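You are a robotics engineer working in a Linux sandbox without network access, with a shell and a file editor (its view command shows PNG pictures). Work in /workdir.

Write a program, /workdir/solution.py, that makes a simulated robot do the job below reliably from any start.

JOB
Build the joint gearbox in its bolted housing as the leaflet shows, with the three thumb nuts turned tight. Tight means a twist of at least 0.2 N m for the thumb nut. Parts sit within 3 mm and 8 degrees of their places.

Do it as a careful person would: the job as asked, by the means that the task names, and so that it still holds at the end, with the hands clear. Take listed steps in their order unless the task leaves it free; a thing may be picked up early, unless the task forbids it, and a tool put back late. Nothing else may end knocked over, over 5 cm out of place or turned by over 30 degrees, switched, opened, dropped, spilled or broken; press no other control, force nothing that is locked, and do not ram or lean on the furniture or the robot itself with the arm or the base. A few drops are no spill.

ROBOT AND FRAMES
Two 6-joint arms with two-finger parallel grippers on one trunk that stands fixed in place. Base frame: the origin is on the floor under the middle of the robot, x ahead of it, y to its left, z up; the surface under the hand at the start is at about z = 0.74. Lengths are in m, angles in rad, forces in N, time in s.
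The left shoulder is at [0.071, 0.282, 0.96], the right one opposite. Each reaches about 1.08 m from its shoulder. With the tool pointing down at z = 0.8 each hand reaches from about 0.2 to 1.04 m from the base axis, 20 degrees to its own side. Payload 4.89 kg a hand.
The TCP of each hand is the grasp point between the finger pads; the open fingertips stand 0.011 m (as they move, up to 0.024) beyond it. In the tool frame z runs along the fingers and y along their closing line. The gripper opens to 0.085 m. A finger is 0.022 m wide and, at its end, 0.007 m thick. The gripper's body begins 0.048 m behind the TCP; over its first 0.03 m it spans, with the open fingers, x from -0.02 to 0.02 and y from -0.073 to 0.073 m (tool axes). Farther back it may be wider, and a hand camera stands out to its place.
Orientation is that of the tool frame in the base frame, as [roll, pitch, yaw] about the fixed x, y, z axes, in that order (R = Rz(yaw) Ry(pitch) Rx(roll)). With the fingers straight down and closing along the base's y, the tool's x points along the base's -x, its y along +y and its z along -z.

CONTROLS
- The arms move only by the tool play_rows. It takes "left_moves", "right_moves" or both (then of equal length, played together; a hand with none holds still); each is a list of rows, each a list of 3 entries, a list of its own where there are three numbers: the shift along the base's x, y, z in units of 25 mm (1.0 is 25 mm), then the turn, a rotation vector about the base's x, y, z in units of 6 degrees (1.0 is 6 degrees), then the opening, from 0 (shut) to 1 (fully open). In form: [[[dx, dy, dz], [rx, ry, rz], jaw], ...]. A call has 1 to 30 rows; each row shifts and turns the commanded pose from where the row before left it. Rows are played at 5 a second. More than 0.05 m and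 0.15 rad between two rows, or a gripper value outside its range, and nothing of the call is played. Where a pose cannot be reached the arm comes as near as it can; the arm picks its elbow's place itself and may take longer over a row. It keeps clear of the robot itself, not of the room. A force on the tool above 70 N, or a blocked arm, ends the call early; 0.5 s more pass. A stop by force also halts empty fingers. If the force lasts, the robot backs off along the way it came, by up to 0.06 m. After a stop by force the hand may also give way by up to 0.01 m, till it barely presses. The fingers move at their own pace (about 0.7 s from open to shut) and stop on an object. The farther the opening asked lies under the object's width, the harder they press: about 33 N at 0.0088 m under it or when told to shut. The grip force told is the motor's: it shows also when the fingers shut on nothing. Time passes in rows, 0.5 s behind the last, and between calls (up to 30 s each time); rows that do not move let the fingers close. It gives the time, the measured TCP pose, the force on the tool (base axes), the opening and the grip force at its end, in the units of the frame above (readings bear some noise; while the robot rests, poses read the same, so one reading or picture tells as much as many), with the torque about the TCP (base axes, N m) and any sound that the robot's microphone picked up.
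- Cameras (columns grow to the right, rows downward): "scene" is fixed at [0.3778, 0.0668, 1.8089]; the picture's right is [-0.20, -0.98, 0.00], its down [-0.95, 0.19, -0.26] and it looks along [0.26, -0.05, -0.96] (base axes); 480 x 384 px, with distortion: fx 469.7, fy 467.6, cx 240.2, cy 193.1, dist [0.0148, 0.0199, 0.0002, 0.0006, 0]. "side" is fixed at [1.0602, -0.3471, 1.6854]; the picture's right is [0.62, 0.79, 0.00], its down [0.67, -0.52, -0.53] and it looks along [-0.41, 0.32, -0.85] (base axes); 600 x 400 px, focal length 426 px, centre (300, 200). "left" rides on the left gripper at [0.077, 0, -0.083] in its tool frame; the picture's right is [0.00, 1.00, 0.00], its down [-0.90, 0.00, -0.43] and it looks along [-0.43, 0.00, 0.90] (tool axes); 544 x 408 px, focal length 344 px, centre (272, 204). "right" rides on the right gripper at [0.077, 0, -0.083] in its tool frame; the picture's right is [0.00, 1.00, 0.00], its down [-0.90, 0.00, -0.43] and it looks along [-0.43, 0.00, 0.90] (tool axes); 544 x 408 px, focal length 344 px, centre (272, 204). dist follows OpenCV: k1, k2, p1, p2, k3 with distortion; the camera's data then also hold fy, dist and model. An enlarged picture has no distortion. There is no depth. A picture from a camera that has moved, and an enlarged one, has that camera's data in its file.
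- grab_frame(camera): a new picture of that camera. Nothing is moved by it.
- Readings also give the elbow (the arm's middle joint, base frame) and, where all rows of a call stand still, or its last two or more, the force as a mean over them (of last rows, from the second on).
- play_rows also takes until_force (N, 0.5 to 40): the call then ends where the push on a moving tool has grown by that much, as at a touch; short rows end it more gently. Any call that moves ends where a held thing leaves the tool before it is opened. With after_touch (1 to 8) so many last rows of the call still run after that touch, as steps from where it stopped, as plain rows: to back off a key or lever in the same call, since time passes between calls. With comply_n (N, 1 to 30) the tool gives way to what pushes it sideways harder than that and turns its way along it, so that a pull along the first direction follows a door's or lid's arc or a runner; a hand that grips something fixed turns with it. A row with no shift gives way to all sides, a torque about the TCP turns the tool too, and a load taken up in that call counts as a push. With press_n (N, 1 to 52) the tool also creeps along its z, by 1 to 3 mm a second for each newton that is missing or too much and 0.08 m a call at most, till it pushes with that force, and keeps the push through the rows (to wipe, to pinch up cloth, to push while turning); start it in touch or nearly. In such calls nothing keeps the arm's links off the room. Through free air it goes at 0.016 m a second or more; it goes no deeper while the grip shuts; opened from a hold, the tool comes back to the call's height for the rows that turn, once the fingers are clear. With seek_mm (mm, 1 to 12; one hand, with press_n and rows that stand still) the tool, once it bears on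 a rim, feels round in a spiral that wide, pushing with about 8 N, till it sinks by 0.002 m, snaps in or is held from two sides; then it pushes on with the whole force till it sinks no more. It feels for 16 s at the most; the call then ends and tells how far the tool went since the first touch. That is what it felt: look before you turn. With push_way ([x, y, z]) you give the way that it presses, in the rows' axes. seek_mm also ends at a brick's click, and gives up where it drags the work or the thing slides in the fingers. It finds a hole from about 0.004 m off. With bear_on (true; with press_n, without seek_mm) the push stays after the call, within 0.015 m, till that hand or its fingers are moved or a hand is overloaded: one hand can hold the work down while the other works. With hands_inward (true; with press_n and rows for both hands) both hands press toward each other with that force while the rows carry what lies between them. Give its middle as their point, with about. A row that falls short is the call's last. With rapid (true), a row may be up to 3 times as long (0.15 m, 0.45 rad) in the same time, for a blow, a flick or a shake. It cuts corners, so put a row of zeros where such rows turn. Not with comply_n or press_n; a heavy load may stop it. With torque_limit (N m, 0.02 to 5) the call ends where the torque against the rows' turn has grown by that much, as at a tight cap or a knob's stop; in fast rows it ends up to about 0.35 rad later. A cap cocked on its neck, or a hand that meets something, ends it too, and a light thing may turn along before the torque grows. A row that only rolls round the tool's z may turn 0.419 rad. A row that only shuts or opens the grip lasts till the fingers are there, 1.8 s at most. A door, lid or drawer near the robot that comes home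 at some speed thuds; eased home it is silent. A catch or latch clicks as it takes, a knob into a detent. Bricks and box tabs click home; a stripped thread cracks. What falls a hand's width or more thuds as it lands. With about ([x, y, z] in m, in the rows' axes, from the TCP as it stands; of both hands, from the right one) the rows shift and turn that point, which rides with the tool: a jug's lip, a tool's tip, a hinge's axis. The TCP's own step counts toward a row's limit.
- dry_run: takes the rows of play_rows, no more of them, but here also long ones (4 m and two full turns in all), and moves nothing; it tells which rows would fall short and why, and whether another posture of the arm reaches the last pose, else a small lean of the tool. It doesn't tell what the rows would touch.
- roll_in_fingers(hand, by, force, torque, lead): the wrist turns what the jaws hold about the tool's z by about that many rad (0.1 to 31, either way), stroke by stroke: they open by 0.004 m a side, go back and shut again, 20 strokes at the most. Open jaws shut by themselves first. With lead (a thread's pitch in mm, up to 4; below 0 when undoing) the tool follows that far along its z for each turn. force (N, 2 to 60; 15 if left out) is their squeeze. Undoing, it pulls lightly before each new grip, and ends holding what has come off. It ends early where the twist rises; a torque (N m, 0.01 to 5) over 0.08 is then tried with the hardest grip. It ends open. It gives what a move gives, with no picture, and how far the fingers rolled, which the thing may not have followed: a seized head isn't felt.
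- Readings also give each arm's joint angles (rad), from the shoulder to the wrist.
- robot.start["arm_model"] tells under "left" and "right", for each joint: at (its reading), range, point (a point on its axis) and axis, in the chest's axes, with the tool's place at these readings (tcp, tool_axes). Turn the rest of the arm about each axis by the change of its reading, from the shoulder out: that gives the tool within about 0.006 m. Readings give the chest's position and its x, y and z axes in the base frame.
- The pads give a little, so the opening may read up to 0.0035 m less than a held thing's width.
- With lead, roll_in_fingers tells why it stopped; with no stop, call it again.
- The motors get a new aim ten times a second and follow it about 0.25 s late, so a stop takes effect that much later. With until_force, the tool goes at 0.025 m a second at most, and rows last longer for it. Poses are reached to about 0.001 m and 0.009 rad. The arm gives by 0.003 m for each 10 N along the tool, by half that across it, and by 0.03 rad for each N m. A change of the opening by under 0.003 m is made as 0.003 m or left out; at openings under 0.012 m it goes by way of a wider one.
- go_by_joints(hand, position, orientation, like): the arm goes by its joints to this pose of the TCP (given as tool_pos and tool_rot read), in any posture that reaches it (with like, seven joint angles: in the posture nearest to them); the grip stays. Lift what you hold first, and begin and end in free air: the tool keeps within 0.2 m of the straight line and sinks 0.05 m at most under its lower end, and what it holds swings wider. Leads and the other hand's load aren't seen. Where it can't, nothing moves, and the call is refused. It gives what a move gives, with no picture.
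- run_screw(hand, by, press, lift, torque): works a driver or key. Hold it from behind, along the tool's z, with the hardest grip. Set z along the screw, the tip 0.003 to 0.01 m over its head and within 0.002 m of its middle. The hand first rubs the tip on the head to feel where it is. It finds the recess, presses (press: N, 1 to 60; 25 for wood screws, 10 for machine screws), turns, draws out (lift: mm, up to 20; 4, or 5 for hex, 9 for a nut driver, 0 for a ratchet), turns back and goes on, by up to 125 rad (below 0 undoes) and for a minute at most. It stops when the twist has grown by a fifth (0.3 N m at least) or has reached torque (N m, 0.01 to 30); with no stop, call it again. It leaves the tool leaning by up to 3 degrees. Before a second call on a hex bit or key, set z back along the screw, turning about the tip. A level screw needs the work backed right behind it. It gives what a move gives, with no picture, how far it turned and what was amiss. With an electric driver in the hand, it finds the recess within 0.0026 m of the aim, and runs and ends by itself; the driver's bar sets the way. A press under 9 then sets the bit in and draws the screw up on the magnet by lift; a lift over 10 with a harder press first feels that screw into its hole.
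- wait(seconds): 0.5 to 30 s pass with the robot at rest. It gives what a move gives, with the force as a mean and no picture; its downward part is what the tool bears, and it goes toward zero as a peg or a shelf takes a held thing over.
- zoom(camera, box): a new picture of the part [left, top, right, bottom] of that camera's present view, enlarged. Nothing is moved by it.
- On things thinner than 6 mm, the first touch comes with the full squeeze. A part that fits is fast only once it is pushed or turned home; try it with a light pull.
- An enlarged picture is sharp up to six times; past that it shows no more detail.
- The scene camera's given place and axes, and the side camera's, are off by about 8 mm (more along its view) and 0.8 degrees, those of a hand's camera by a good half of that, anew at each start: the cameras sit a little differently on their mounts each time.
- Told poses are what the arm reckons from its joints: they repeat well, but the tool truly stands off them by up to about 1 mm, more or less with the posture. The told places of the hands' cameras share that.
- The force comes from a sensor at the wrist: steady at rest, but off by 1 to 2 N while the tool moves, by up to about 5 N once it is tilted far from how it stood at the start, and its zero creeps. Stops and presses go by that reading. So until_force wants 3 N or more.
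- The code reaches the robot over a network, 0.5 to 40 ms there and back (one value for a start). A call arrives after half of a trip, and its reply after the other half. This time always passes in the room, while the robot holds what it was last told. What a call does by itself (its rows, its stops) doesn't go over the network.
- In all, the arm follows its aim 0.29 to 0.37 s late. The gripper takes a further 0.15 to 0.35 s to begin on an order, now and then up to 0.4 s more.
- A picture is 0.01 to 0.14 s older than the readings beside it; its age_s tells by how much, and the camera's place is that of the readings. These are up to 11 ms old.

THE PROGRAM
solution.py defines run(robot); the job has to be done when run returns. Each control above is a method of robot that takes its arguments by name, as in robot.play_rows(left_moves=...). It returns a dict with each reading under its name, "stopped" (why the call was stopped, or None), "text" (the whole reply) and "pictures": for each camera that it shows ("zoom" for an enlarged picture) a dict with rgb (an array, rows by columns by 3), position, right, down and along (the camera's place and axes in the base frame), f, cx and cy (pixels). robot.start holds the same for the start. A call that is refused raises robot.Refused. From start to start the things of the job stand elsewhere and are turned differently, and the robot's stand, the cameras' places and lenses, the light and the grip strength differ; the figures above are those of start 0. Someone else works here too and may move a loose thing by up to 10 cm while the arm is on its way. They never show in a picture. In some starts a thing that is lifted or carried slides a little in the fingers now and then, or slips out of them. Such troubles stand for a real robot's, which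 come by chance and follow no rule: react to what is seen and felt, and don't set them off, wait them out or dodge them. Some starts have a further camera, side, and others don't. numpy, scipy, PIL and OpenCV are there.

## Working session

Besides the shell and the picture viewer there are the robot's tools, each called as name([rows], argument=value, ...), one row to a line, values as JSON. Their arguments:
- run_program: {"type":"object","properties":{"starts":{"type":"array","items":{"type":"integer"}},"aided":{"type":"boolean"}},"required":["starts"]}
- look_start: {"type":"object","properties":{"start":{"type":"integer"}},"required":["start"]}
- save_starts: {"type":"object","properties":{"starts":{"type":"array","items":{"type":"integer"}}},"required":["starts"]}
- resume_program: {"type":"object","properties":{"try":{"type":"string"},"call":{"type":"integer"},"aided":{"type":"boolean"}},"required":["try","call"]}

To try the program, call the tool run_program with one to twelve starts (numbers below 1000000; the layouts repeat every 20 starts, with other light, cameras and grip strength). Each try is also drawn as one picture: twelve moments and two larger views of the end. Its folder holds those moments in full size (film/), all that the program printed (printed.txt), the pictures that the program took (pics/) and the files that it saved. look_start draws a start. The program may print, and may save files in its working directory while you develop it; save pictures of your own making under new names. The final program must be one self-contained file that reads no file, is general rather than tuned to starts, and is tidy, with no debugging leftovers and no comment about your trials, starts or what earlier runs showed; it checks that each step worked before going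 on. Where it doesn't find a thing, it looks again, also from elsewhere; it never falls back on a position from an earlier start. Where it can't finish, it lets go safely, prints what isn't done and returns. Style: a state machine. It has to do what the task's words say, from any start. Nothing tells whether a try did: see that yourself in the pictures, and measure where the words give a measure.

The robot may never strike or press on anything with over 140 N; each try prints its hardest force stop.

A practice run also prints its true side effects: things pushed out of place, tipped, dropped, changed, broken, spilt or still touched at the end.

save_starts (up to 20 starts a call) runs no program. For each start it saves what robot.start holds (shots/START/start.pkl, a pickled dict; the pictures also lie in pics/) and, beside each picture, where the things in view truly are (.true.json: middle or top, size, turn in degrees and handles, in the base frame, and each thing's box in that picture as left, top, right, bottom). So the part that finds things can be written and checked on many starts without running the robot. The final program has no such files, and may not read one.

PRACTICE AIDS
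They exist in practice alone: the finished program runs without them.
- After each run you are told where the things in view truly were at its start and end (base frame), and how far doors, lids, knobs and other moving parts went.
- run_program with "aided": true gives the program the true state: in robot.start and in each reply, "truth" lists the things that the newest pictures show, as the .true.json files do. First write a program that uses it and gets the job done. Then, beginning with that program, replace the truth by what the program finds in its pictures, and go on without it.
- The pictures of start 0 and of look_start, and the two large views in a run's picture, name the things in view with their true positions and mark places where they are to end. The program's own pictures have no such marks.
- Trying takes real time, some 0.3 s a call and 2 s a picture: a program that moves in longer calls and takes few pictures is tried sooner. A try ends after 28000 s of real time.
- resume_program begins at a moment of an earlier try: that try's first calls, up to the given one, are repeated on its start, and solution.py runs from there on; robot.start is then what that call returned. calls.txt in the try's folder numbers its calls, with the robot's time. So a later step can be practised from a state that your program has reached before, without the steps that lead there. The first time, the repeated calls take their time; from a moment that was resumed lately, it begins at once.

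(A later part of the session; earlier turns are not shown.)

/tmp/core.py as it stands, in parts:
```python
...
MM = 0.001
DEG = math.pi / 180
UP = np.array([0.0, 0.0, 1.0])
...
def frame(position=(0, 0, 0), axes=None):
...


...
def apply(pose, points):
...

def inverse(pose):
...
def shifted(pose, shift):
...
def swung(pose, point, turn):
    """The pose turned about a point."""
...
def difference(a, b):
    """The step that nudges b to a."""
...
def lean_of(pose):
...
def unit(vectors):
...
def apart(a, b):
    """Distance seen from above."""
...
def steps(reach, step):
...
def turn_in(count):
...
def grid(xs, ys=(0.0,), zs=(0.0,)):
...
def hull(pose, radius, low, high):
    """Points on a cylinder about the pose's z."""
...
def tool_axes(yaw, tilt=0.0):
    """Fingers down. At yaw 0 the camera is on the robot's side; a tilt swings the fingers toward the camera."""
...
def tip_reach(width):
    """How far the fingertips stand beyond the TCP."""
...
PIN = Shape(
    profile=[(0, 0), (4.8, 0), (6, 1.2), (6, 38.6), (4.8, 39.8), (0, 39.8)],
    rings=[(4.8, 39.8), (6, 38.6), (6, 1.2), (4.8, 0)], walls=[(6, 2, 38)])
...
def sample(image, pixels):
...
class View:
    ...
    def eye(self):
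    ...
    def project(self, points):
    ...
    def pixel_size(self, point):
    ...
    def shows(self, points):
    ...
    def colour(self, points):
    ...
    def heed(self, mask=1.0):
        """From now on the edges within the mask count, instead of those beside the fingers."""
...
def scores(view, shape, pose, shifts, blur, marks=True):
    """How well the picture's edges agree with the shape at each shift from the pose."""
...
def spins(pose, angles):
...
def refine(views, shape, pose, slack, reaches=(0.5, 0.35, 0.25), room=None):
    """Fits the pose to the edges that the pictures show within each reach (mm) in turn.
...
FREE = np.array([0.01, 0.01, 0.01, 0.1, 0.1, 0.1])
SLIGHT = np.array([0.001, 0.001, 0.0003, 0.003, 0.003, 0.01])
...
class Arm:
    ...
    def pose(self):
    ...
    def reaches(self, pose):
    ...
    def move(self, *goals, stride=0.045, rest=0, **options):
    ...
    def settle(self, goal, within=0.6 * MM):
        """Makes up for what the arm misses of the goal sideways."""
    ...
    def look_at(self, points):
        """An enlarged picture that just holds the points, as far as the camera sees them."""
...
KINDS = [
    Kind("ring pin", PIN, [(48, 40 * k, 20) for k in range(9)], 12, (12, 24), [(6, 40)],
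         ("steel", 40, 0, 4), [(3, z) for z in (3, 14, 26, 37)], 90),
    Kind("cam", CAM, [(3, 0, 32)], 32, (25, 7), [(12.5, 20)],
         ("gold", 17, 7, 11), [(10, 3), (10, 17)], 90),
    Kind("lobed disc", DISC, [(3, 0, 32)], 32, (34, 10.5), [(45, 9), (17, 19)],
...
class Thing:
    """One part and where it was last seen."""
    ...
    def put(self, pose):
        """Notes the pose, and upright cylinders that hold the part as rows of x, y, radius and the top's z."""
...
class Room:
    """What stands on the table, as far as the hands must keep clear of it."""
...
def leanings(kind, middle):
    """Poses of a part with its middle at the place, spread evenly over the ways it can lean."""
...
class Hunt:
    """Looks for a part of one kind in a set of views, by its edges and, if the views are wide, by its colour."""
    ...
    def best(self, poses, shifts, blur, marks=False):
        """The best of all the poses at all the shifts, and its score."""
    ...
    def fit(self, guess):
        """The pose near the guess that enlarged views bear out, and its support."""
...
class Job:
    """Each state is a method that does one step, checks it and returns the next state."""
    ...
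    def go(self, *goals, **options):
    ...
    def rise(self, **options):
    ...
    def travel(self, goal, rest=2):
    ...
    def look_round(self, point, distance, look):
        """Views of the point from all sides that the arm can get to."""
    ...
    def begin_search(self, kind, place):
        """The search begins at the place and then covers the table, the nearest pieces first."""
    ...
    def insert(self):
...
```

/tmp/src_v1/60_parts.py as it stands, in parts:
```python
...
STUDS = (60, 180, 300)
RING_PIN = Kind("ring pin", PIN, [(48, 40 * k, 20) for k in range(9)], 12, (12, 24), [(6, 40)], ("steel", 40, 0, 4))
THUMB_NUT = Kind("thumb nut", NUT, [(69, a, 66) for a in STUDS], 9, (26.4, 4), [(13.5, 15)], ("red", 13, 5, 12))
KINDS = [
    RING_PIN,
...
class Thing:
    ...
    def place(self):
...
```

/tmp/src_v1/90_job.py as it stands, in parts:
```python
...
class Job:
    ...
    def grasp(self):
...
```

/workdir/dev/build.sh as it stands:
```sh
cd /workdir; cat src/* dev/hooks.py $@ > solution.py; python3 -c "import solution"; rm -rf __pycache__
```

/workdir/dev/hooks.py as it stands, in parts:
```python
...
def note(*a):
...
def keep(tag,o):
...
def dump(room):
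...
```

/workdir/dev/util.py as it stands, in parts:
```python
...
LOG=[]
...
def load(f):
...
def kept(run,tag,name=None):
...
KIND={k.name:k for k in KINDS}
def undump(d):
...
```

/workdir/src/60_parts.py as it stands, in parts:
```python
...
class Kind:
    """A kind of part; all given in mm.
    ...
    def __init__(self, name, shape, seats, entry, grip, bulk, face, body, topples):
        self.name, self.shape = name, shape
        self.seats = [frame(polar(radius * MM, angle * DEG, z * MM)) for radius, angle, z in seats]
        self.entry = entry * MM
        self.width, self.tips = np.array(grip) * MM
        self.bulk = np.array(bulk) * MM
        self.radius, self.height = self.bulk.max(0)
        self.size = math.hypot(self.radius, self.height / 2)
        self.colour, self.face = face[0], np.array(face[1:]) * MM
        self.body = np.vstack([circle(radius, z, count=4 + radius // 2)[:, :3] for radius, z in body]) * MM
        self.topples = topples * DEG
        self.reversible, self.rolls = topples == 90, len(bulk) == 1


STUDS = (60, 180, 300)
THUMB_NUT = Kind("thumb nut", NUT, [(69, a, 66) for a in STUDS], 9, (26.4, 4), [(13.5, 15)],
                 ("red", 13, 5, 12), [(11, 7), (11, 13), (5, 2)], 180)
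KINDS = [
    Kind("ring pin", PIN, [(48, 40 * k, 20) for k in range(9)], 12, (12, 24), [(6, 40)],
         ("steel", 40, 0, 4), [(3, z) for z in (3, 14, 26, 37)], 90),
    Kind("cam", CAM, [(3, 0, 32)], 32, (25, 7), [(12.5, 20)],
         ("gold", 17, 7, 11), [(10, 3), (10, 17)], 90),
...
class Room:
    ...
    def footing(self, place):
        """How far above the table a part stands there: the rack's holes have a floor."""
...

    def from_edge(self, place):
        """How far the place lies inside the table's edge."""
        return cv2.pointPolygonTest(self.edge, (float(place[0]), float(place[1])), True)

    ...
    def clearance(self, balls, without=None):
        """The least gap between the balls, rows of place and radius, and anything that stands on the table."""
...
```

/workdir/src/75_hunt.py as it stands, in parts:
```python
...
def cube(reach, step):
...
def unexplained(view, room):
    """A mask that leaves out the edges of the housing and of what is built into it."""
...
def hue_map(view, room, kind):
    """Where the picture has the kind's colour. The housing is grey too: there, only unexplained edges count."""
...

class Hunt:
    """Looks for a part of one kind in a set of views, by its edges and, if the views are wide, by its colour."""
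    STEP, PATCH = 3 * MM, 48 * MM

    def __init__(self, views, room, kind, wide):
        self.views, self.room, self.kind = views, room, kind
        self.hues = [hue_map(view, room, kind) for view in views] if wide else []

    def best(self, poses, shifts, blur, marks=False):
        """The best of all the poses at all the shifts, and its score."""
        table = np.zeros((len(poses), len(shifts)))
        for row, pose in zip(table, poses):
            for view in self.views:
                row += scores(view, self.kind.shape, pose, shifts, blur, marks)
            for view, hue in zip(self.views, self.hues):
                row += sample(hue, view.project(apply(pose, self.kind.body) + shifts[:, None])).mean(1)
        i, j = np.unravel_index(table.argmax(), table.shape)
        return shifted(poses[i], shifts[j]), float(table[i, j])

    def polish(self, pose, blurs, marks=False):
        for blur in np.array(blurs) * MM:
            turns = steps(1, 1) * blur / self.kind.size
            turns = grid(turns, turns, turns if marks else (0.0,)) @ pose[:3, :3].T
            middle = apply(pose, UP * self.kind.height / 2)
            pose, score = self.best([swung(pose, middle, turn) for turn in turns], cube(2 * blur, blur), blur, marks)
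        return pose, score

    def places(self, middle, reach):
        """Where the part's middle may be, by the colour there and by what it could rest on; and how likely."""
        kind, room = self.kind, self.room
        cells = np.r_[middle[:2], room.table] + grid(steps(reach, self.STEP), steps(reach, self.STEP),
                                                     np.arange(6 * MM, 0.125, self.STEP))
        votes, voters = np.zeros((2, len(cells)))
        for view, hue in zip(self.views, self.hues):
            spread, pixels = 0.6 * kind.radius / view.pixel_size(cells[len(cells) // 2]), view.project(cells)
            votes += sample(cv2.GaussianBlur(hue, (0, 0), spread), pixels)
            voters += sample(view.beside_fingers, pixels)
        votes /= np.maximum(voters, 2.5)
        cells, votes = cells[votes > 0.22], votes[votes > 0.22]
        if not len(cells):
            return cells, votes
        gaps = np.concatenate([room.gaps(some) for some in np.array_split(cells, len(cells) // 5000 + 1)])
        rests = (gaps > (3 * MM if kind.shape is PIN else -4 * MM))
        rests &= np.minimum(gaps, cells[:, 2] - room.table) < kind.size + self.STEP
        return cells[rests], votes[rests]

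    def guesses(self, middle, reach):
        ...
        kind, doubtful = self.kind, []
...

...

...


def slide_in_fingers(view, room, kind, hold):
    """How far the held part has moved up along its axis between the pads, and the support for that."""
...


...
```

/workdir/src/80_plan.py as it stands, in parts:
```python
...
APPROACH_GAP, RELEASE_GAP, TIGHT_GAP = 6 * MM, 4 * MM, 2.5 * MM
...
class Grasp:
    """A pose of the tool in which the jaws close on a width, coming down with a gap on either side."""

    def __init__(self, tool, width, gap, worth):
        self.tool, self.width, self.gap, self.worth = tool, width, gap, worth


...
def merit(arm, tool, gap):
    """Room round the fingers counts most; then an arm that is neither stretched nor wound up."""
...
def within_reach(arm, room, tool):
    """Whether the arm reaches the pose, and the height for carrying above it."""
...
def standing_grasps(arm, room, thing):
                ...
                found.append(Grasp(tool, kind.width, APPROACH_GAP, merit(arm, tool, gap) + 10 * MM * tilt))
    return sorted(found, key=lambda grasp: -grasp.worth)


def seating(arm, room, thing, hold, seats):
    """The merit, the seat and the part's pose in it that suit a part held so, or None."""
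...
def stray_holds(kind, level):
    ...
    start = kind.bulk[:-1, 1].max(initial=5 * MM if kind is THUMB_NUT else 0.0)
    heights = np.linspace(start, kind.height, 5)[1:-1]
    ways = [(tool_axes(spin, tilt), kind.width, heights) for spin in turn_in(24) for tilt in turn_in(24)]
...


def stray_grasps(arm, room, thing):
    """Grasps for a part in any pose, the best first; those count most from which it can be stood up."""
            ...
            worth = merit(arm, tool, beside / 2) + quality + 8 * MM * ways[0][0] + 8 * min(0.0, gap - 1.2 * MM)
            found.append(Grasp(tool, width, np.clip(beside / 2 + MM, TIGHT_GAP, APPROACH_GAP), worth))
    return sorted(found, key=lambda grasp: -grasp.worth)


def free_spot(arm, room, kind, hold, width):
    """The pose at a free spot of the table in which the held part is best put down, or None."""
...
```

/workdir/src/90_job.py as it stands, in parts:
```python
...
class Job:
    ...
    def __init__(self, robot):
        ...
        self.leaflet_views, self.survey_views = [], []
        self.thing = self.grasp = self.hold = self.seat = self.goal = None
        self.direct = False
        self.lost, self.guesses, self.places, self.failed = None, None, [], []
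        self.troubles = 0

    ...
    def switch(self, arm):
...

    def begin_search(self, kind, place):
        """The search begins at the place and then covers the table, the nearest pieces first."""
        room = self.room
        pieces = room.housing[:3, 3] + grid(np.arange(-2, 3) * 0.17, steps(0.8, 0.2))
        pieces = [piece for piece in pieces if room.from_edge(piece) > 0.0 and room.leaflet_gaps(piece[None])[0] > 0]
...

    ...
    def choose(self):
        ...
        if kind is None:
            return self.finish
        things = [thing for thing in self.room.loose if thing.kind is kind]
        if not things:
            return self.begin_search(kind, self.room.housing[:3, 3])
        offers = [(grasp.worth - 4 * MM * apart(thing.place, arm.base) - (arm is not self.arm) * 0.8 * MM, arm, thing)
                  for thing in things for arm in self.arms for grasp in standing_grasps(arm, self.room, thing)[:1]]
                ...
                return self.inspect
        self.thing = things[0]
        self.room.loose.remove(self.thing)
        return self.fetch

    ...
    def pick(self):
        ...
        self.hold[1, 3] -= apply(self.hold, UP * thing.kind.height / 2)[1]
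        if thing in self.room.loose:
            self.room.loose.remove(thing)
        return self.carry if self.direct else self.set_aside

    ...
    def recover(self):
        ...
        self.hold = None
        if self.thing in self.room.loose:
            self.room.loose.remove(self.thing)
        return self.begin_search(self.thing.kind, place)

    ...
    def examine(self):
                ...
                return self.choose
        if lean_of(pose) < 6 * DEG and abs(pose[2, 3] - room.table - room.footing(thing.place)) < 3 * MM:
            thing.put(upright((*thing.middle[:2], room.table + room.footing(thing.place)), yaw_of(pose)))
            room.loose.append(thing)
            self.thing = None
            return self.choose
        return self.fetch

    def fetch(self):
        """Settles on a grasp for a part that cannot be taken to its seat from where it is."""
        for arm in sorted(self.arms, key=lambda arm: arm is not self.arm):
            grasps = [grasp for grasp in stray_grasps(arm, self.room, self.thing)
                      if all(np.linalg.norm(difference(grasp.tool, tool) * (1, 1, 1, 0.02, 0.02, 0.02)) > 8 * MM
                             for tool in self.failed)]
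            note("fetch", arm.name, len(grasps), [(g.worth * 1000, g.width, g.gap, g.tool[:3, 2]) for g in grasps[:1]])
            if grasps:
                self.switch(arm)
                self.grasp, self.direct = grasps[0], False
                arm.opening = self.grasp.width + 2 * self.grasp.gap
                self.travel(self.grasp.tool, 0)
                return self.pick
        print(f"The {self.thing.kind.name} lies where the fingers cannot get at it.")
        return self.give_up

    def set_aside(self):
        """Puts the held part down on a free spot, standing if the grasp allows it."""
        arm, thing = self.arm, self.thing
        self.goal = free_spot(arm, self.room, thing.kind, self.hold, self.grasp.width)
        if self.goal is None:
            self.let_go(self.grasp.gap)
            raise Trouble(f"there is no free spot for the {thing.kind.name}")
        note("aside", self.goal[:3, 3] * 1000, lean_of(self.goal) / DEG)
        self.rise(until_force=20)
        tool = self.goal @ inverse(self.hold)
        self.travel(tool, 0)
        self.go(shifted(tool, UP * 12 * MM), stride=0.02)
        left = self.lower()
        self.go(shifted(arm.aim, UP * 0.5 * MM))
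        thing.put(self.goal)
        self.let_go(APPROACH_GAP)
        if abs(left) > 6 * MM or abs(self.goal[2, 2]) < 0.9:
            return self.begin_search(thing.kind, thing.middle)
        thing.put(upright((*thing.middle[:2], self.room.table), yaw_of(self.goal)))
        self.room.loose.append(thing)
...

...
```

View /tmp/m.png

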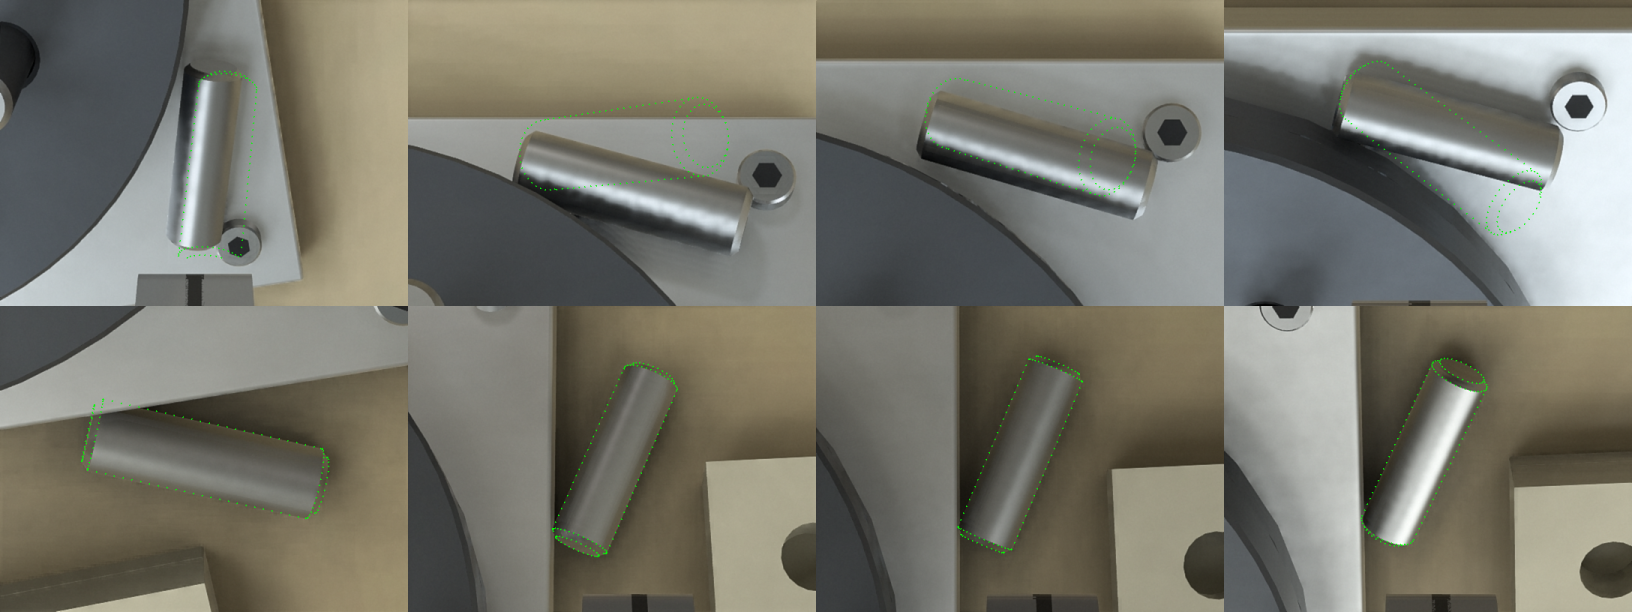

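```bash
cd /workdir && tail -4 runs/014_start22/calls.txt && cat > dev/resume.py <<'E'
# resume.py RUN TAG INDEX : prints code that restores a Job from a kept 'round'/'close' entry or a checkpoint
import sys,base64,zlib; sys.path.insert(0,'/workdir/dev')
from util import *
run,tag,i=sys.argv[1],sys.argv[2],int(sys.argv[3]); n=int(run.split('start')[1])%20
st=pickle.load(open(f'/workdir/shots/{n}/start.pkl','rb'))
e=list(kept(run,tag))[i]
if tag=='check': S=e[1]
else:
    v=e[1][0]; name='left' if len(sys.argv)<5 else sys.argv[4]
    S={'room':e[3],'arm':name,'lost':e[0],'place':e[2] if tag=='round' else e[2][:3,3],'arms':{a:{'mount':inverse(v.tool)@v.camera,'housing':e[3]['housing']} for a in('left','right')}}
S['start']={'arm_model':st['arm_model'],'chest position':st['chest position'],'pictures':{k:{'f':p['f'],'cx':p['cx'],'cy':p['cy'],'shape':p['rgb'].shape} for k,p in st['pictures'].items()}}
if 'pics' in S: S['start']['pictures']=S['pics']
print('time',S.get('time'),file=sys.stderr)
print('''
import base64 as _b,zlib as _z
_S=_pk.loads(_z.decompress(_b.b64decode(%r)))
class _Proxy:
    def __init__(s,r):
        s.r=r; s.start=dict(r.start); s.start.update(_S['start'])
        s.start['pictures']={k:dict(p,rgb=np.zeros(p['shape'])) for k,p in _S['start']['pictures'].items()}
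    def __getattr__(s,k): return getattr(s.r,k)
def restore(robot,cls=None):
    K={k.name:k for k in KINDS}; p=_Proxy(robot)
    p.start.update({k:v for k,v in robot.wait(seconds=0.5).items() if k!='pictures'})
    j=(cls or Job)(p); d=_S['room']; r=j.room=Room(d['housing']); r.rack,r.leaflet,r.edge=d['rack'],d['leaflet'],d['edge']
    r.loose=[Thing(K[n],q) for n,q in d['loose']]; r.built=[Thing(K[n],q) for n,q in d['built']]
    for t in r.built: j.seats[t.kind]=[s for s in j.seats[t.kind] if apart((r.housing@s)[:3,3],t.place)>0.008]
    for a in j.arms:
        a.__dict__.update(_S['arms'][a.name]); a.aim=a.pose
        if a.name==_S['arm']: j.arm=a
    j.begin_search(K[_S['lost']],_S['place']); return j
def run(robot):
    j=restore(robot); j.find_housing=j.search; j.run()
'''%base64.b64encode(zlib.compress(pickle.dumps(S))))
E
cat >> dev/hooks.py <<'E'
_bs=Job.begin_search
def _begin(self,kind,place):
    keep('check',(kind.name,{'room':dump(self.room),'arm':self.arm.name,'lost':kind.name,'place':np.array(place),'time':self.arm.readings['time'],
        'pics':{k:{'f':p['f'],'cx':p['cx'],'cy':p['cy'],'shape':p['rgb'].shape} for k,p in self.robot.start['pictures'].items()},
        'arms':{a.name:{'mount':a.mount,'housing':a.housing,'bias':a.bias,'pictures':a.pictures} for a in self.arms}}))
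    return _bs(self,kind,place)
Job.begin_search=_begin
E
python3 dev/resume.py 014_start22 close 1 > /tmp/res.py
cat >> /tmp/res.py <<'E'
def run(robot):
    j=restore(robot); a=j.arm; k=j.lost; room=j.room
    def find(p):
        th=Thing(k,p); o=hull(p,.03,-.02,.06); V=j.look_round(th.middle,.25,lambda:a.look_at(o))
        h=Hunt(V,room,k,False); p,_=h.best([q for q in leanings(k,th.middle) if lean_of(q)>1.5],grid(steps(.021,.003),steps(.021,.003)),.0015)
        p,s=h.fit(p); th.put(p); print('at',(th.middle*1000).round(1),p[:3,2].round(2),round(s,2)); return th
    th=find(np.array(_GUESS))
    for along,across,force in ((30,0,4),(30,0,8),(0,14,4),(15,-10,4),(-20,0,2)):
        ax=th.pose[:3,2]*np.sign(th.pose[0,2]); side=np.cross(UP,ax)
        axes=tool_axes(math.atan2(ax[1],ax[0]))
        tool=frame(th.middle+ax*(0.008 if along==30 and force==4 else 0)+UP*(k.radius+tip_reach(0)),axes)
        a.opening=0; j.travel(tool,0); j.go(shifted(tool,UP*.008),rest=1)
        print(a.move(shifted(tool,-UP*.004),stride=.002,until_force=3) is not None,(difference(a.pose,tool)*1000).round(1))
        d=(ax*along+side*across)*MM; p0=a.pose
        print(a.move(shifted(a.aim,d),stride=.004,press_n=force),(difference(a.pose,p0)*1000).round(1),a.force,(d*1000).round(1)); a.aim=a.pose
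        j.rise(); th=find(shifted(th.pose,d*.6))
E
python3 - >> /tmp/res.py <<'E'
import sys; sys.path.insert(0,'/workdir/dev')
from util import *
print('_GUESS=',list(kept('014_start22','close'))[1][2].tolist())
E
sh dev/build.sh /tmp/res.py
```

```text
162 256.6 s zoom
163 259.9 s play_rows
164 259.9 s zoom
165 265.6 s play_rowstime None
```

resume_program(try="014_start22", call=164)

```text
start 22: the program ran to its end; ended at 397 s after 86 calls; force stops 0; side effects: none; picture: runs/015_start22/film.png
truly, at the start (base frame, m): ring pin middle [0.855, 0.272, 0.76], turned -80.0 degrees; ring pin middle [0.59, 0.037, 0.76], turned 158.0 degrees; ring pin middle [0.809, 0.205, 0.76], turned 2.0 degrees; ring pin middle [0.855, 0.058, 0.76], turned 178.0 degrees; ring pin middle [0.516, 0.114, 0.76], turned 69.0 degrees; ring pin middle [0.735, 0.356, 0.76], turned 0.0 degrees; ring pin middle [0.814, 0.241, 0.76], turned -20.0 degrees; ring pin middle [0.497, 0.228, 0.76], turned 162.0 degrees; ring pin middle [0.776, 0.279, 0.76], turned -30.0 degrees; cam middle [0.495, 0.17, 0.75], turned 124.0 degrees; lobed disc middle [0.605, 0.366, 0.749], turned -123.0 degrees; output flange middle [0.504, -0.047, 0.764], turned 81.0 degrees; gearbox cover middle [0.765, -0.157, 0.748], turned 39.0 degrees; spacer middle [0.595, -0.204, 0.754], turned 85.0 degrees; spacer middle [0.603, 0.162, 0.754], turned -81.0 degrees; spacer middle [0.505, -0.236, 0.754], turned 91.0 degrees
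truly, at the end (base frame, m): ring pin middle [0.855, 0.272, 0.76], turned -80.0 degrees; ring pin middle [0.59, 0.037, 0.76], turned 158.0 degrees; ring pin middle [0.809, 0.205, 0.76], turned 2.0 degrees; ring pin middle [0.855, 0.058, 0.76], turned 178.0 degrees; ring pin middle [0.652, 0.16, 0.746], turned 68.0 degrees; ring pin middle [0.735, 0.356, 0.76], turned 0.0 degrees; ring pin middle [0.814, 0.241, 0.76], turned -20.0 degrees; ring pin middle [0.659, 0.074, 0.78], turned 152.0 degrees; ring pin middle [0.776, 0.279, 0.76], turned -30.0 degrees; cam middle [0.495, 0.17, 0.75], turned 124.0 degrees; lobed disc middle [0.605, 0.366, 0.749], turned -123.0 degrees; output flange middle [0.504, -0.047, 0.764], turned 81.0 degrees; gearbox cover middle [0.765, -0.157, 0.748], turned 39.0 degrees; spacer middle [0.595, -0.204, 0.754], turned 85.0 degrees; spacer middle [0.603, 0.162, 0.754], turned -81.0 degrees; spacer middle [0.505, -0.236, 0.754], turned 91.0 degrees
at [656.4 154.1 745.9] [ 0.92 -0.4  -0.01] 0.72
True [ 1.   1.  -0.3 -0.7  2.5 -2.4]
None [23.9 -8.   0.4  5.2  6.5 -3. ] [-12.7  12.4   6.5] [ 27.6 -11.9  -0.2]
at [656.6 153.8 745.7] [ 0.92 -0.38  0.01] 0.77
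True [ 4.5 -3.9 -0.  -3.2 -6.2  1.2]
None [21.6 -6.8  0.2  9.  15.8 -7. ] [-22.6  15.9  11.1] [ 27.7 -11.5   0.3]
at [656.8 154.  746.1] [ 0.92 -0.39  0.  ] 0.71
True [  6.9  -3.6  -0.3  -7.6 -14.2  12.3]
None [ 4.8 12.7 -0.5  0.   0.   0. ] [ 0.9 -0.3  2.7] [ 5.4 12.9  0. ]
at [659.2 160.3 745.5] [ 0.93 -0.38  0.  ] 0.73
True [-0.4  0.6  0.1 -1.3 -1.6 -3.1]
None [ 10.1 -13.8   0.2   2.   -0.8   0. ] [-1.5  3.7  6.1] [ 10.1 -14.9   0. ]
at [665.2 154.3 745.8] [ 0.93 -0.37 -0.01] 0.76
True [ 1.4 -1.3 -0.4 -1.8  5.1  1.6]
None [-18.9   7.9   0.   -0.7  -1.9   0. ] [ 0.1  0.6 -0.1] [-18.5   7.5   0.1]
at [652.1 159.3 745.7] [-0.93  0.37  0.01] 0.69
```

```bash
cd /workdir && python3 - <<'E'
def sub(f,a,b,n=1):
    s=open(f).read(); assert a in s,(f,a); open(f,'w').write(s.replace(a,b,n))
f='src/75_hunt.py'
s=open(f).read()
a=s.index('class Hunt:'); b=s.index('def slide_in_fingers')
s=s[:a]+'''class Hunt:
    """Looks for a part of one kind in a set of views, by its edges and, if the views are wide, by its colour."""
    STEP, PATCH = 3 * MM, 48 * MM

    def __init__(self, views, room, kind, wide):
        self.views, self.room, self.kind = views, room, kind
        self.hues = [hue_map(view, room, kind) for view in views] if wide else []

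    def oddness(self, pose, shifts):
        """A penalty for each shift at which the part would hover or stick in something, and a small one for leaning."""
        skin = (apply(pose, self.kind.skin) + shifts[:, None]).reshape(-1, 3)
        gaps = np.minimum(self.room.gaps(skin), skin[:, 2] - self.room.table).reshape(len(shifts), -1).min(1)
        return 0.04 * np.clip(np.abs(gaps) / MM - 2.5, 0, 8) + 0.08 * min(1.0, 3 * abs(math.sin(2 * lean_of(pose))))

    def best(self, poses, shifts, blur, marks=False, resting=False):
        """The best of all the poses at all the shifts, and its mean score over the views that show it."""
        table = np.zeros((len(poses), len(shifts)))
        showing = max(sum(view.shows(apply(poses[0], UP * self.kind.height / 2)) for view in self.views), 2.5)
        for row, pose in zip(table, poses):
            for view in self.views:
                row += scores(view, self.kind.shape, pose, shifts, blur, marks) / showing
            for view, hue in zip(self.views, self.hues):
                row += sample(hue, view.project(apply(pose, self.kind.body) + shifts[:, None])).mean(1) / showing
        if resting:
            least = np.percentile(table, 95) if table.size > 2000 else table.min()
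            for row, pose in zip(table, poses):
                likely = row >= least
                row[~likely] = -1
                if likely.any():
                    row[likely] -= self.oddness(pose, shifts[likely])
        i, j = np.unravel_index(table.argmax(), table.shape)
        return shifted(poses[i], shifts[j]), float(table[i, j])

    def polish(self, pose, blurs, marks=False, resting=False):
        for blur in np.array(blurs) * MM:
            turns = steps(1, 1) * blur / self.kind.size
            turns = grid(turns, turns, turns if marks else (0.0,)) @ pose[:3, :3].T
            poses = [swung(pose, apply(pose, UP * self.kind.height / 2), turn) for turn in turns]
            pose, score = self.best(poses, cube(2 * blur, blur), blur, marks, resting)
        return pose, score

    def places(self, middle, reach):
        """Where the part's middle may be, by the colour there and by what it could rest on; and how likely."""
        kind, room = self.kind, self.room
        cells = np.r_[middle[:2], room.table] + grid(steps(reach, self.STEP), steps(reach, self.STEP),
                                                     np.arange(6 * MM, 0.125, self.STEP))
        votes, voters = np.zeros((2, len(cells)))
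        for view, hue in zip(self.views, self.hues):
            spread, pixels = 0.6 * kind.radius / view.pixel_size(cells[len(cells) // 2]), view.project(cells)
            votes += sample(cv2.GaussianBlur(hue, (0, 0), spread), pixels)
            voters += sample(view.beside_fingers, pixels)
        votes /= np.maximum(voters, 2.5)
        cells, votes = cells[votes > 0.2], votes[votes > 0.2]
        if not len(cells):
            return cells, votes
        gaps = np.concatenate([room.gaps(some) for some in np.array_split(cells, len(cells) // 5000 + 1)])
        rests = gaps > (3 * MM if kind is RING_PIN else -4 * MM)
        rests &= np.minimum(gaps, cells[:, 2] - room.table) < kind.size + self.STEP
        return cells[rests], votes[rests]

    def guesses(self, middle, reach):
        """Poses that the views suggest within reach of the middle: the convincing at once, then the best of the rest."""
        kind, doubtful = self.kind, []
        cells, votes = self.places(middle, reach)
        while len(cells) and len(doubtful) < 10:
            centre = cells[votes.argmax()]
            patch = np.abs(cells - centre).max(1) < max(self.PATCH / 2, kind.size)
            likeliest = cells[patch][np.argsort(-votes[patch])[:400]]
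            cells, votes = cells[~patch], votes[~patch]
            pose, _ = self.best(leanings(kind, centre), likeliest - centre, 1.5 * MM, resting=True)
            pose, score = self.polish(pose, (2, 1.5, 1, 1), resting=True)
            note("guess", apply(pose, UP * kind.height / 2) * 1000, lean_of(pose) / DEG, score)
            if score > 0.95:
                yield pose
            else:
                doubtful.append((score, pose))
        yield from [pose for score, pose in sorted(doubtful, key=lambda row: -row[0])[:2] if score > 0.5]

    def fit_near(self, guess):
        shape = self.kind.shape
        pose, _ = self.polish(guess, (1.5, 1.5, 1, 0.6))
        if shape.folds:
            pose, _ = self.best(spins(pose, turn_in(120)[:120 // shape.folds]), cube(MM, MM), 1.2 * MM, True)
            pose, _ = self.polish(pose, (1.5, 1.5, 1, 1, 0.6), True)
        pose, _ = refine(self.views, shape, pose, FREE, (1, 0.7, 0.5), self.room)
        supports = [refine([view], shape, pose, SLIGHT, room=self.room)[1] for view in self.views]
        note("fit", np.array(supports))
        return pose, float(np.median(supports)) if supports else 0.0

    def fit(self, guess):
        """The pose that enlarged views bear out, near the guess or else leaning any way; and its support."""
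        fits = [self.fit_near(guess)]
        if fits[0][1] < 0.65:
            for view in self.views:
                view.heed(unexplained(view, self.room))
            poses = leanings(self.kind, apply(guess, UP * self.kind.height / 2))
            fits.append(self.fit_near(self.best(poses, cube(12 * MM, 3 * MM), 1.8 * MM, resting=True)[0]))
        return max(fits, key=lambda fit: fit[1])


'''+s[b:]
open(f,'w').write(s)
f='src/60_parts.py'
sub(f,'''        self.topples = topples * DEG
''','''        radius, height = self.bulk[0]
        self.skin = np.vstack([hull(np.eye(4), radius, 0, height), hull(np.eye(4), self.width / 2, height / 2, self.height)])
        self.topples = topples * DEG
''')
sub(f,'''KINDS = [
    Kind("ring pin", PIN, [(48, 40 * k, 20) for k in range(9)], 12, (12, 24), [(6, 40)],
         ("steel", 40, 0, 4), [(3, z) for z in (3, 14, 26, 37)], 90),
''','''KINDS = [
    RING_PIN,
''')
sub(f,'''THUMB_NUT = Kind(''','''RING_PIN = Kind("ring pin", PIN, [(48, 40 * k, 20) for k in range(9)], 12, (12, 24), [(6, 40)],
                ("steel", 40, 0, 4), [(3, z) for z in (3, 14, 26, 37)], 90)
THUMB_NUT = Kind(''')
sub(f,'''    def from_edge''','''    def stands(self, thing):
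        """Whether the part stands on the table the right way up."""
        height = thing.place[2] - self.table - self.footing(thing.place)
        return lean_of(thing.pose) < 6 * DEG and abs(height) < 3 * MM

    def from_edge''')
f='src/80_plan.py'
sub(f,'heights = np.linspace(start, kind.height, 5)[1:-1]','heights = np.linspace(start + 3 * MM, kind.height - 3 * MM, 5 if kind is RING_PIN else 3)')
sub(f,'''    def __init__(self, tool, width, gap, worth):
        self.tool, self.width, self.gap, self.worth = tool, width, gap, worth
''','''    def __init__(self, tool, width, gap, worth, clear=True):
        self.tool, self.width, self.gap, self.worth, self.clear = tool, width, gap, worth, clear
''')
sub(f,'found.append(Grasp(tool, width, np.clip(beside / 2 + MM, TIGHT_GAP, APPROACH_GAP), worth))','found.append(Grasp(tool, width, np.clip(beside / 2 + MM, TIGHT_GAP, APPROACH_GAP), worth, gap > 0.5 * MM))')
sub(f,'return sorted(found, key=lambda grasp: -grasp.worth)\n\n\ndef free_spot','return sorted(found, key=lambda grasp: (not grasp.clear, -grasp.worth))\n\n\ndef free_spot')
sub(f,'''def free_spot''','''def drag(arm, room, thing):
    """How shut fingertips, resting on a lying part, best draw it into the open: their pose and way; or None.

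    The part follows them along its axis, and rolls half as far as they go across it.
    """
    kind, axis = thing.kind, thing.pose[:3, 2]
    if abs(axis[2]) > 0.5:
        return None
    along = unit(axis * (1, 1, 0))
    across, core = np.cross(UP, along), thing.middle + np.linspace(-0.4, 0.4, 5)[:, None] * kind.height * axis

    def openness(shift):
        beside = core[1:-1, None] + shift + UP * 3 * MM + np.array([[-1], [1]]) * across * (kind.radius + 10 * MM)
        return np.minimum(room.gaps(beside.reshape(-1, 3), thing), 8 * MM).reshape(-1, 2).min(1).mean()

    moves, part = [], np.c_[core, [kind.radius] * len(core)]
    snug = min(room.clearance(part, thing), 0.0) - MM
    for far, roll, _ in grid(steps(90, 10), (-14, -7, 0, 7, 14)) * MM:
        shift = far * along + roll * across
        gain = openness(shift) - openness(0) - 0.02 * np.linalg.norm(shift)
        if (gain > 0.5 * MM and room.from_edge(thing.middle + shift) > 0.04
                and all(room.clearance(part + np.r_[shift * t, 0], thing) > snug for t in np.linspace(0, 1, 16))):
            moves.append((gain, far, roll))
    for _, far, roll in sorted(moves, reverse=True):
        way, found = far * along + 2 * roll * across, []
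        for yaw in turn_in(8):
            spare = 11 * MM * abs(math.sin(yaw)) + 7 * MM * abs(math.cos(yaw)) - abs(roll) / 2 - 1.5 * MM
            for contact in core[::2] if spare > 0 else ():
                for offset in np.array([-spare, 0, spare]) - roll / 2:
                    tool = frame(contact + offset * across + UP * (kind.radius + tip_reach(0)),
                                 tool_axes(math.atan2(axis[1], axis[0]) + yaw))
                    if within_reach(arm, room, tool) and arm.reaches(shifted(tool, way)):
                        balls = arm.balls(tool, 0.0)
                        gap = min(room.clearance(balls + np.r_[way * t, 0], thing) for t in np.linspace(0, 1, 7))
                        if gap > MM:
                            found.append((merit(arm, tool, gap) - 0.2 * apart(tool[:3, 3], thing.middle), tool))
        if found:
            return max(found, key=lambda row: row[0])[1], way
    return None


def free_spot''')
f='src/90_job.py'
s=open(f).read()
a=s.index('        if lean_of(pose) < 6 * DEG and abs(pose[2, 3]'); b=s.index('    def set_aside')
s=s[:a]+'''        room.loose.append(thing)
        if room.stands(thing):
            self.thing = None
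            return self.choose
        return self.fetch

    def fetch(self):
        """Settles on a way to get hold of a part that cannot be taken to its seat from where it is."""
        thing, room, offers = self.thing, self.room, []
        for arm in sorted(self.arms, key=lambda arm: arm is not self.arm):
            if not (offers and offers[0][1].clear):
                offers += [(arm, grasp) for grasp in stray_grasps(arm, room, thing) if self.untried(grasp.tool)][:1]
        arm, self.grasp = max(offers, key=lambda offer: offer[1].clear, default=(None, None))
        note("fetch", [(a.name, g.clear, g.worth * 1000, g.width, g.gap, g.tool[:3, 2]) for a, g in offers])
        if not (self.grasp and self.grasp.clear):
            stroke = drag(self.arm, room, thing)
            if stroke and self.untried(stroke[0]):
                self.stroke = stroke
                return self.draw_out
            if self.neighbours() and room.stands(thing) is False:
                return self.make_room
        if not self.grasp:
            print(f"The {thing.kind.name} lies where the fingers cannot get at it.")
            return self.give_up
        self.switch(arm)
        self.direct, arm.opening = False, self.grasp.width + 2 * self.grasp.gap
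        self.travel(self.grasp.tool, 0)
        return self.pick

    def draw_out(self):
        """Draws a lying part toward the open under the fingertips."""
        arm, (tool, way) = self.arm, self.stroke
        note("drag", tool[:3, 3] * 1000, way * 1000)
        self.tried.append(tool)
        arm.opening = 0.0
        self.travel(tool, 0)
        self.go(shifted(tool, UP * 8 * MM), stride=0.02, rest=1)
        arm.settle(shifted(tool, UP * 8 * MM))
        if arm.move(shifted(arm.aim, -UP * 13 * MM), stride=2 * MM, until_force=3):
            arm.move(arm.aim, shifted(arm.aim, way), stride=4 * MM, press_n=3)
            arm.aim = arm.pose
        note("dragged", difference(arm.pose, tool) * 1000, arm.force)
        self.rise()
        return self.begin_search(self.thing.kind, self.thing.middle + way / 2)

    def make_room(self):
        """Turns to the nearest part that is in the way of a stray one, to set it aside first."""
        room = self.room
        other = min(self.neighbours(), key=lambda other: apart(other.middle, self.thing.middle) - other.kind.radius)
        note("make room", other.kind.name, other.place * 1000)
        if other in room.built:
            room.built.remove(other)
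            room.loose.append(other)
            self.seats[RING_PIN].append(min(RING_PIN.seats,
                                            key=lambda seat: apart((room.housing @ seat)[:3, 3], other.place)))
        self.thing = other
        return self.fetch

'''+s[b:]
s=s.replace('''        if abs(left) > 6 * MM or abs(self.goal[2, 2]) < 0.9:
            return self.begin_search(thing.kind, thing.middle)
''','''        if abs(left) > 6 * MM or abs(self.goal[2, 2]) < 0.9:
            return self.begin_search(thing.kind, thing.middle)
''')
s=s.replace('''            if self.neighbours() and room.stands(thing) is False:
                return self.make_room
''','''            if self.neighbours() and thing is self.stray():
                return self.make_room
''')
s=s.replace('''    def begin_search(self, kind, place):
        """The search begins at the place and then covers the table, the nearest pieces first."""
        room = self.room
''','''    def stray(self):
        """The first known part that does not stand on the table, or None."""
        return next((thing for thing in self.room.loose if not self.room.stands(thing)), None)

    def neighbours(self):
        """The parts close to the thing that can be moved out of its way."""
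        room, thing = self.room, self.thing
        movable = room.loose + (room.built if all(other.kind is RING_PIN for other in room.built) else [])
        return [other for other in movable if other is not thing
                and apart(other.middle, thing.middle) < thing.kind.size + other.kind.radius + 0.025]

    def untried(self, tool):
        return all(np.linalg.norm(difference(tool, other) * (1, 1, 1, 0.02, 0.02, 0.02)) > 6 * MM
                   for other in self.tried)

    def begin_search(self, kind, place):
        """Forgets the thing. The search begins at the place and then covers the table, the nearest pieces first."""
        room = self.room
        room.loose = [thing for thing in room.loose if thing is not self.thing]
''')
s=s.replace('self.failed','self.tried')
s=s.replace('''        if self.thing in self.room.loose:
            self.room.loose.remove(self.thing)
        return self.begin_search''','''        return self.begin_search''')
s=s.replace('''        if thing in self.room.loose:
            self.room.loose.remove(thing)
''','''        self.room.loose.remove(thing)
''')
s=s.replace('''        self.thing = things[0]
        self.room.loose.remove(self.thing)
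''','''        self.thing = things[0]
''')
s=s.replace('''            return self.finish
        things''','''            return self.finish
        self.thing = self.stray()
        if self.thing:
            return self.begin_search(self.thing.kind, self.thing.middle)
        things''')
s=s.replace('self.thing = self.grasp = self.hold = self.seat = self.goal = None','self.thing = self.grasp = self.stroke = self.hold = self.seat = self.goal = None')
open(f,'w').write(s)
E
cat > dev/chk_hunt.py <<'E'
# chk_hunt.py RUN... : replays the first wide search and close fit of each loss
import sys; sys.path.insert(0,'/workdir/dev')
from util import *
from multiprocessing import Pool
def job(a):
    run,tag,i=a; name,V,x,d=list(kept(run,tag))[i]; room=undump(d); k=KIND[name]; t0=time.time(); LOG.clear()
    if tag=='round':
        g=next(Hunt(V,room,k,True).guesses(x,.13),None); sc=[round(float(l[3]),2) for l in LOG]
        return f"{run} {i} {name} {'none' if g is None else (Thing(k,g).middle*1000).round(0)} {0 if g is None else lean_of(g)/DEG:.0f} {sc} {time.time()-t0:.0f}s"
    p,s=Hunt(V,room,k,False).fit(x)
    return f"{run} close {i} {name} {(Thing(k,p).middle*1000).round(1)} {lean_of(p)/DEG:.0f} {s:.2f} {len(LOG)} {time.time()-t0:.0f}s"
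A=[]
for r in sys.argv[2:]:
    run,_,ii=r.partition(':')
    A+=[(run,sys.argv[1],i) for i in (map(int,ii.split(',')) if ii else range(len(list(kept(run,sys.argv[1])))))]
for o in Pool(2).imap(job,A): print(o)
E
export OMP_NUM_THREADS=1; python3 dev/chk_hunt.py round 014_start20:0,1,2,3 014_start21 014_start22; python3 dev/chk_hunt.py close 014_start20:0,1,2,3,4,5
```

```text
014_start20 0 ring pin [637. 120. 748.] 90 [0.71, 1.21] 9s
014_start20 1 ring pin [577.  51. 756.] 90 [1.13] 5s
014_start20 2 ring pin [578.  56. 760.] 90 [1.08] 5s
014_start20 3 ring pin [586.  69. 756.] 90 [0.52, 0.68, 0.64, 0.59, 0.51, 0.58, 0.54, 0.34, 0.46, 0.2] 22s
014_start21 0 ring pin [504. -80. 791.] 4 [1.03] 4s
014_start21 1 cam [550. -53. 783.] 0 [1.81] 4s
014_start21 2 lobed disc [484.  59. 764.] 23 [1.32] 4s
014_start21 3 output flange [ 398. -495.  765.] 0 [1.67] 10s
014_start21 4 spacer [ 560. -204.  755.] 90 [1.33] 4s
014_start21 5 thumb nut [ 671. -218.  752.] 35 [1.6] 4s
014_start22 0 ring pin [559.  76. 748.] 90 [0.59, 0.65, 1.17] 10s
014_start22 1 ring pin [657. 154. 748.] 90 [1.21] 5s
014_start20 close 0 ring pin [636.3 119.9 746.6] 90 0.79 1 1s
014_start20 close 1 ring pin [573.4  57.6 754.1] 93 0.43 2 9s
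014_start20 close 2 ring pin [572.1  55.3 768.1] 44 0.30 2 9s
014_start20 close 3 ring pin [573.2  57.9 761.2] 91 0.33 2 9s
014_start20 close 4 ring pin [584.3  54.4 760.8] 73 0.23 2 7s
014_start20 close 5 ring pin [572.7  58.  762. ] 90 0.41 2 8s
```

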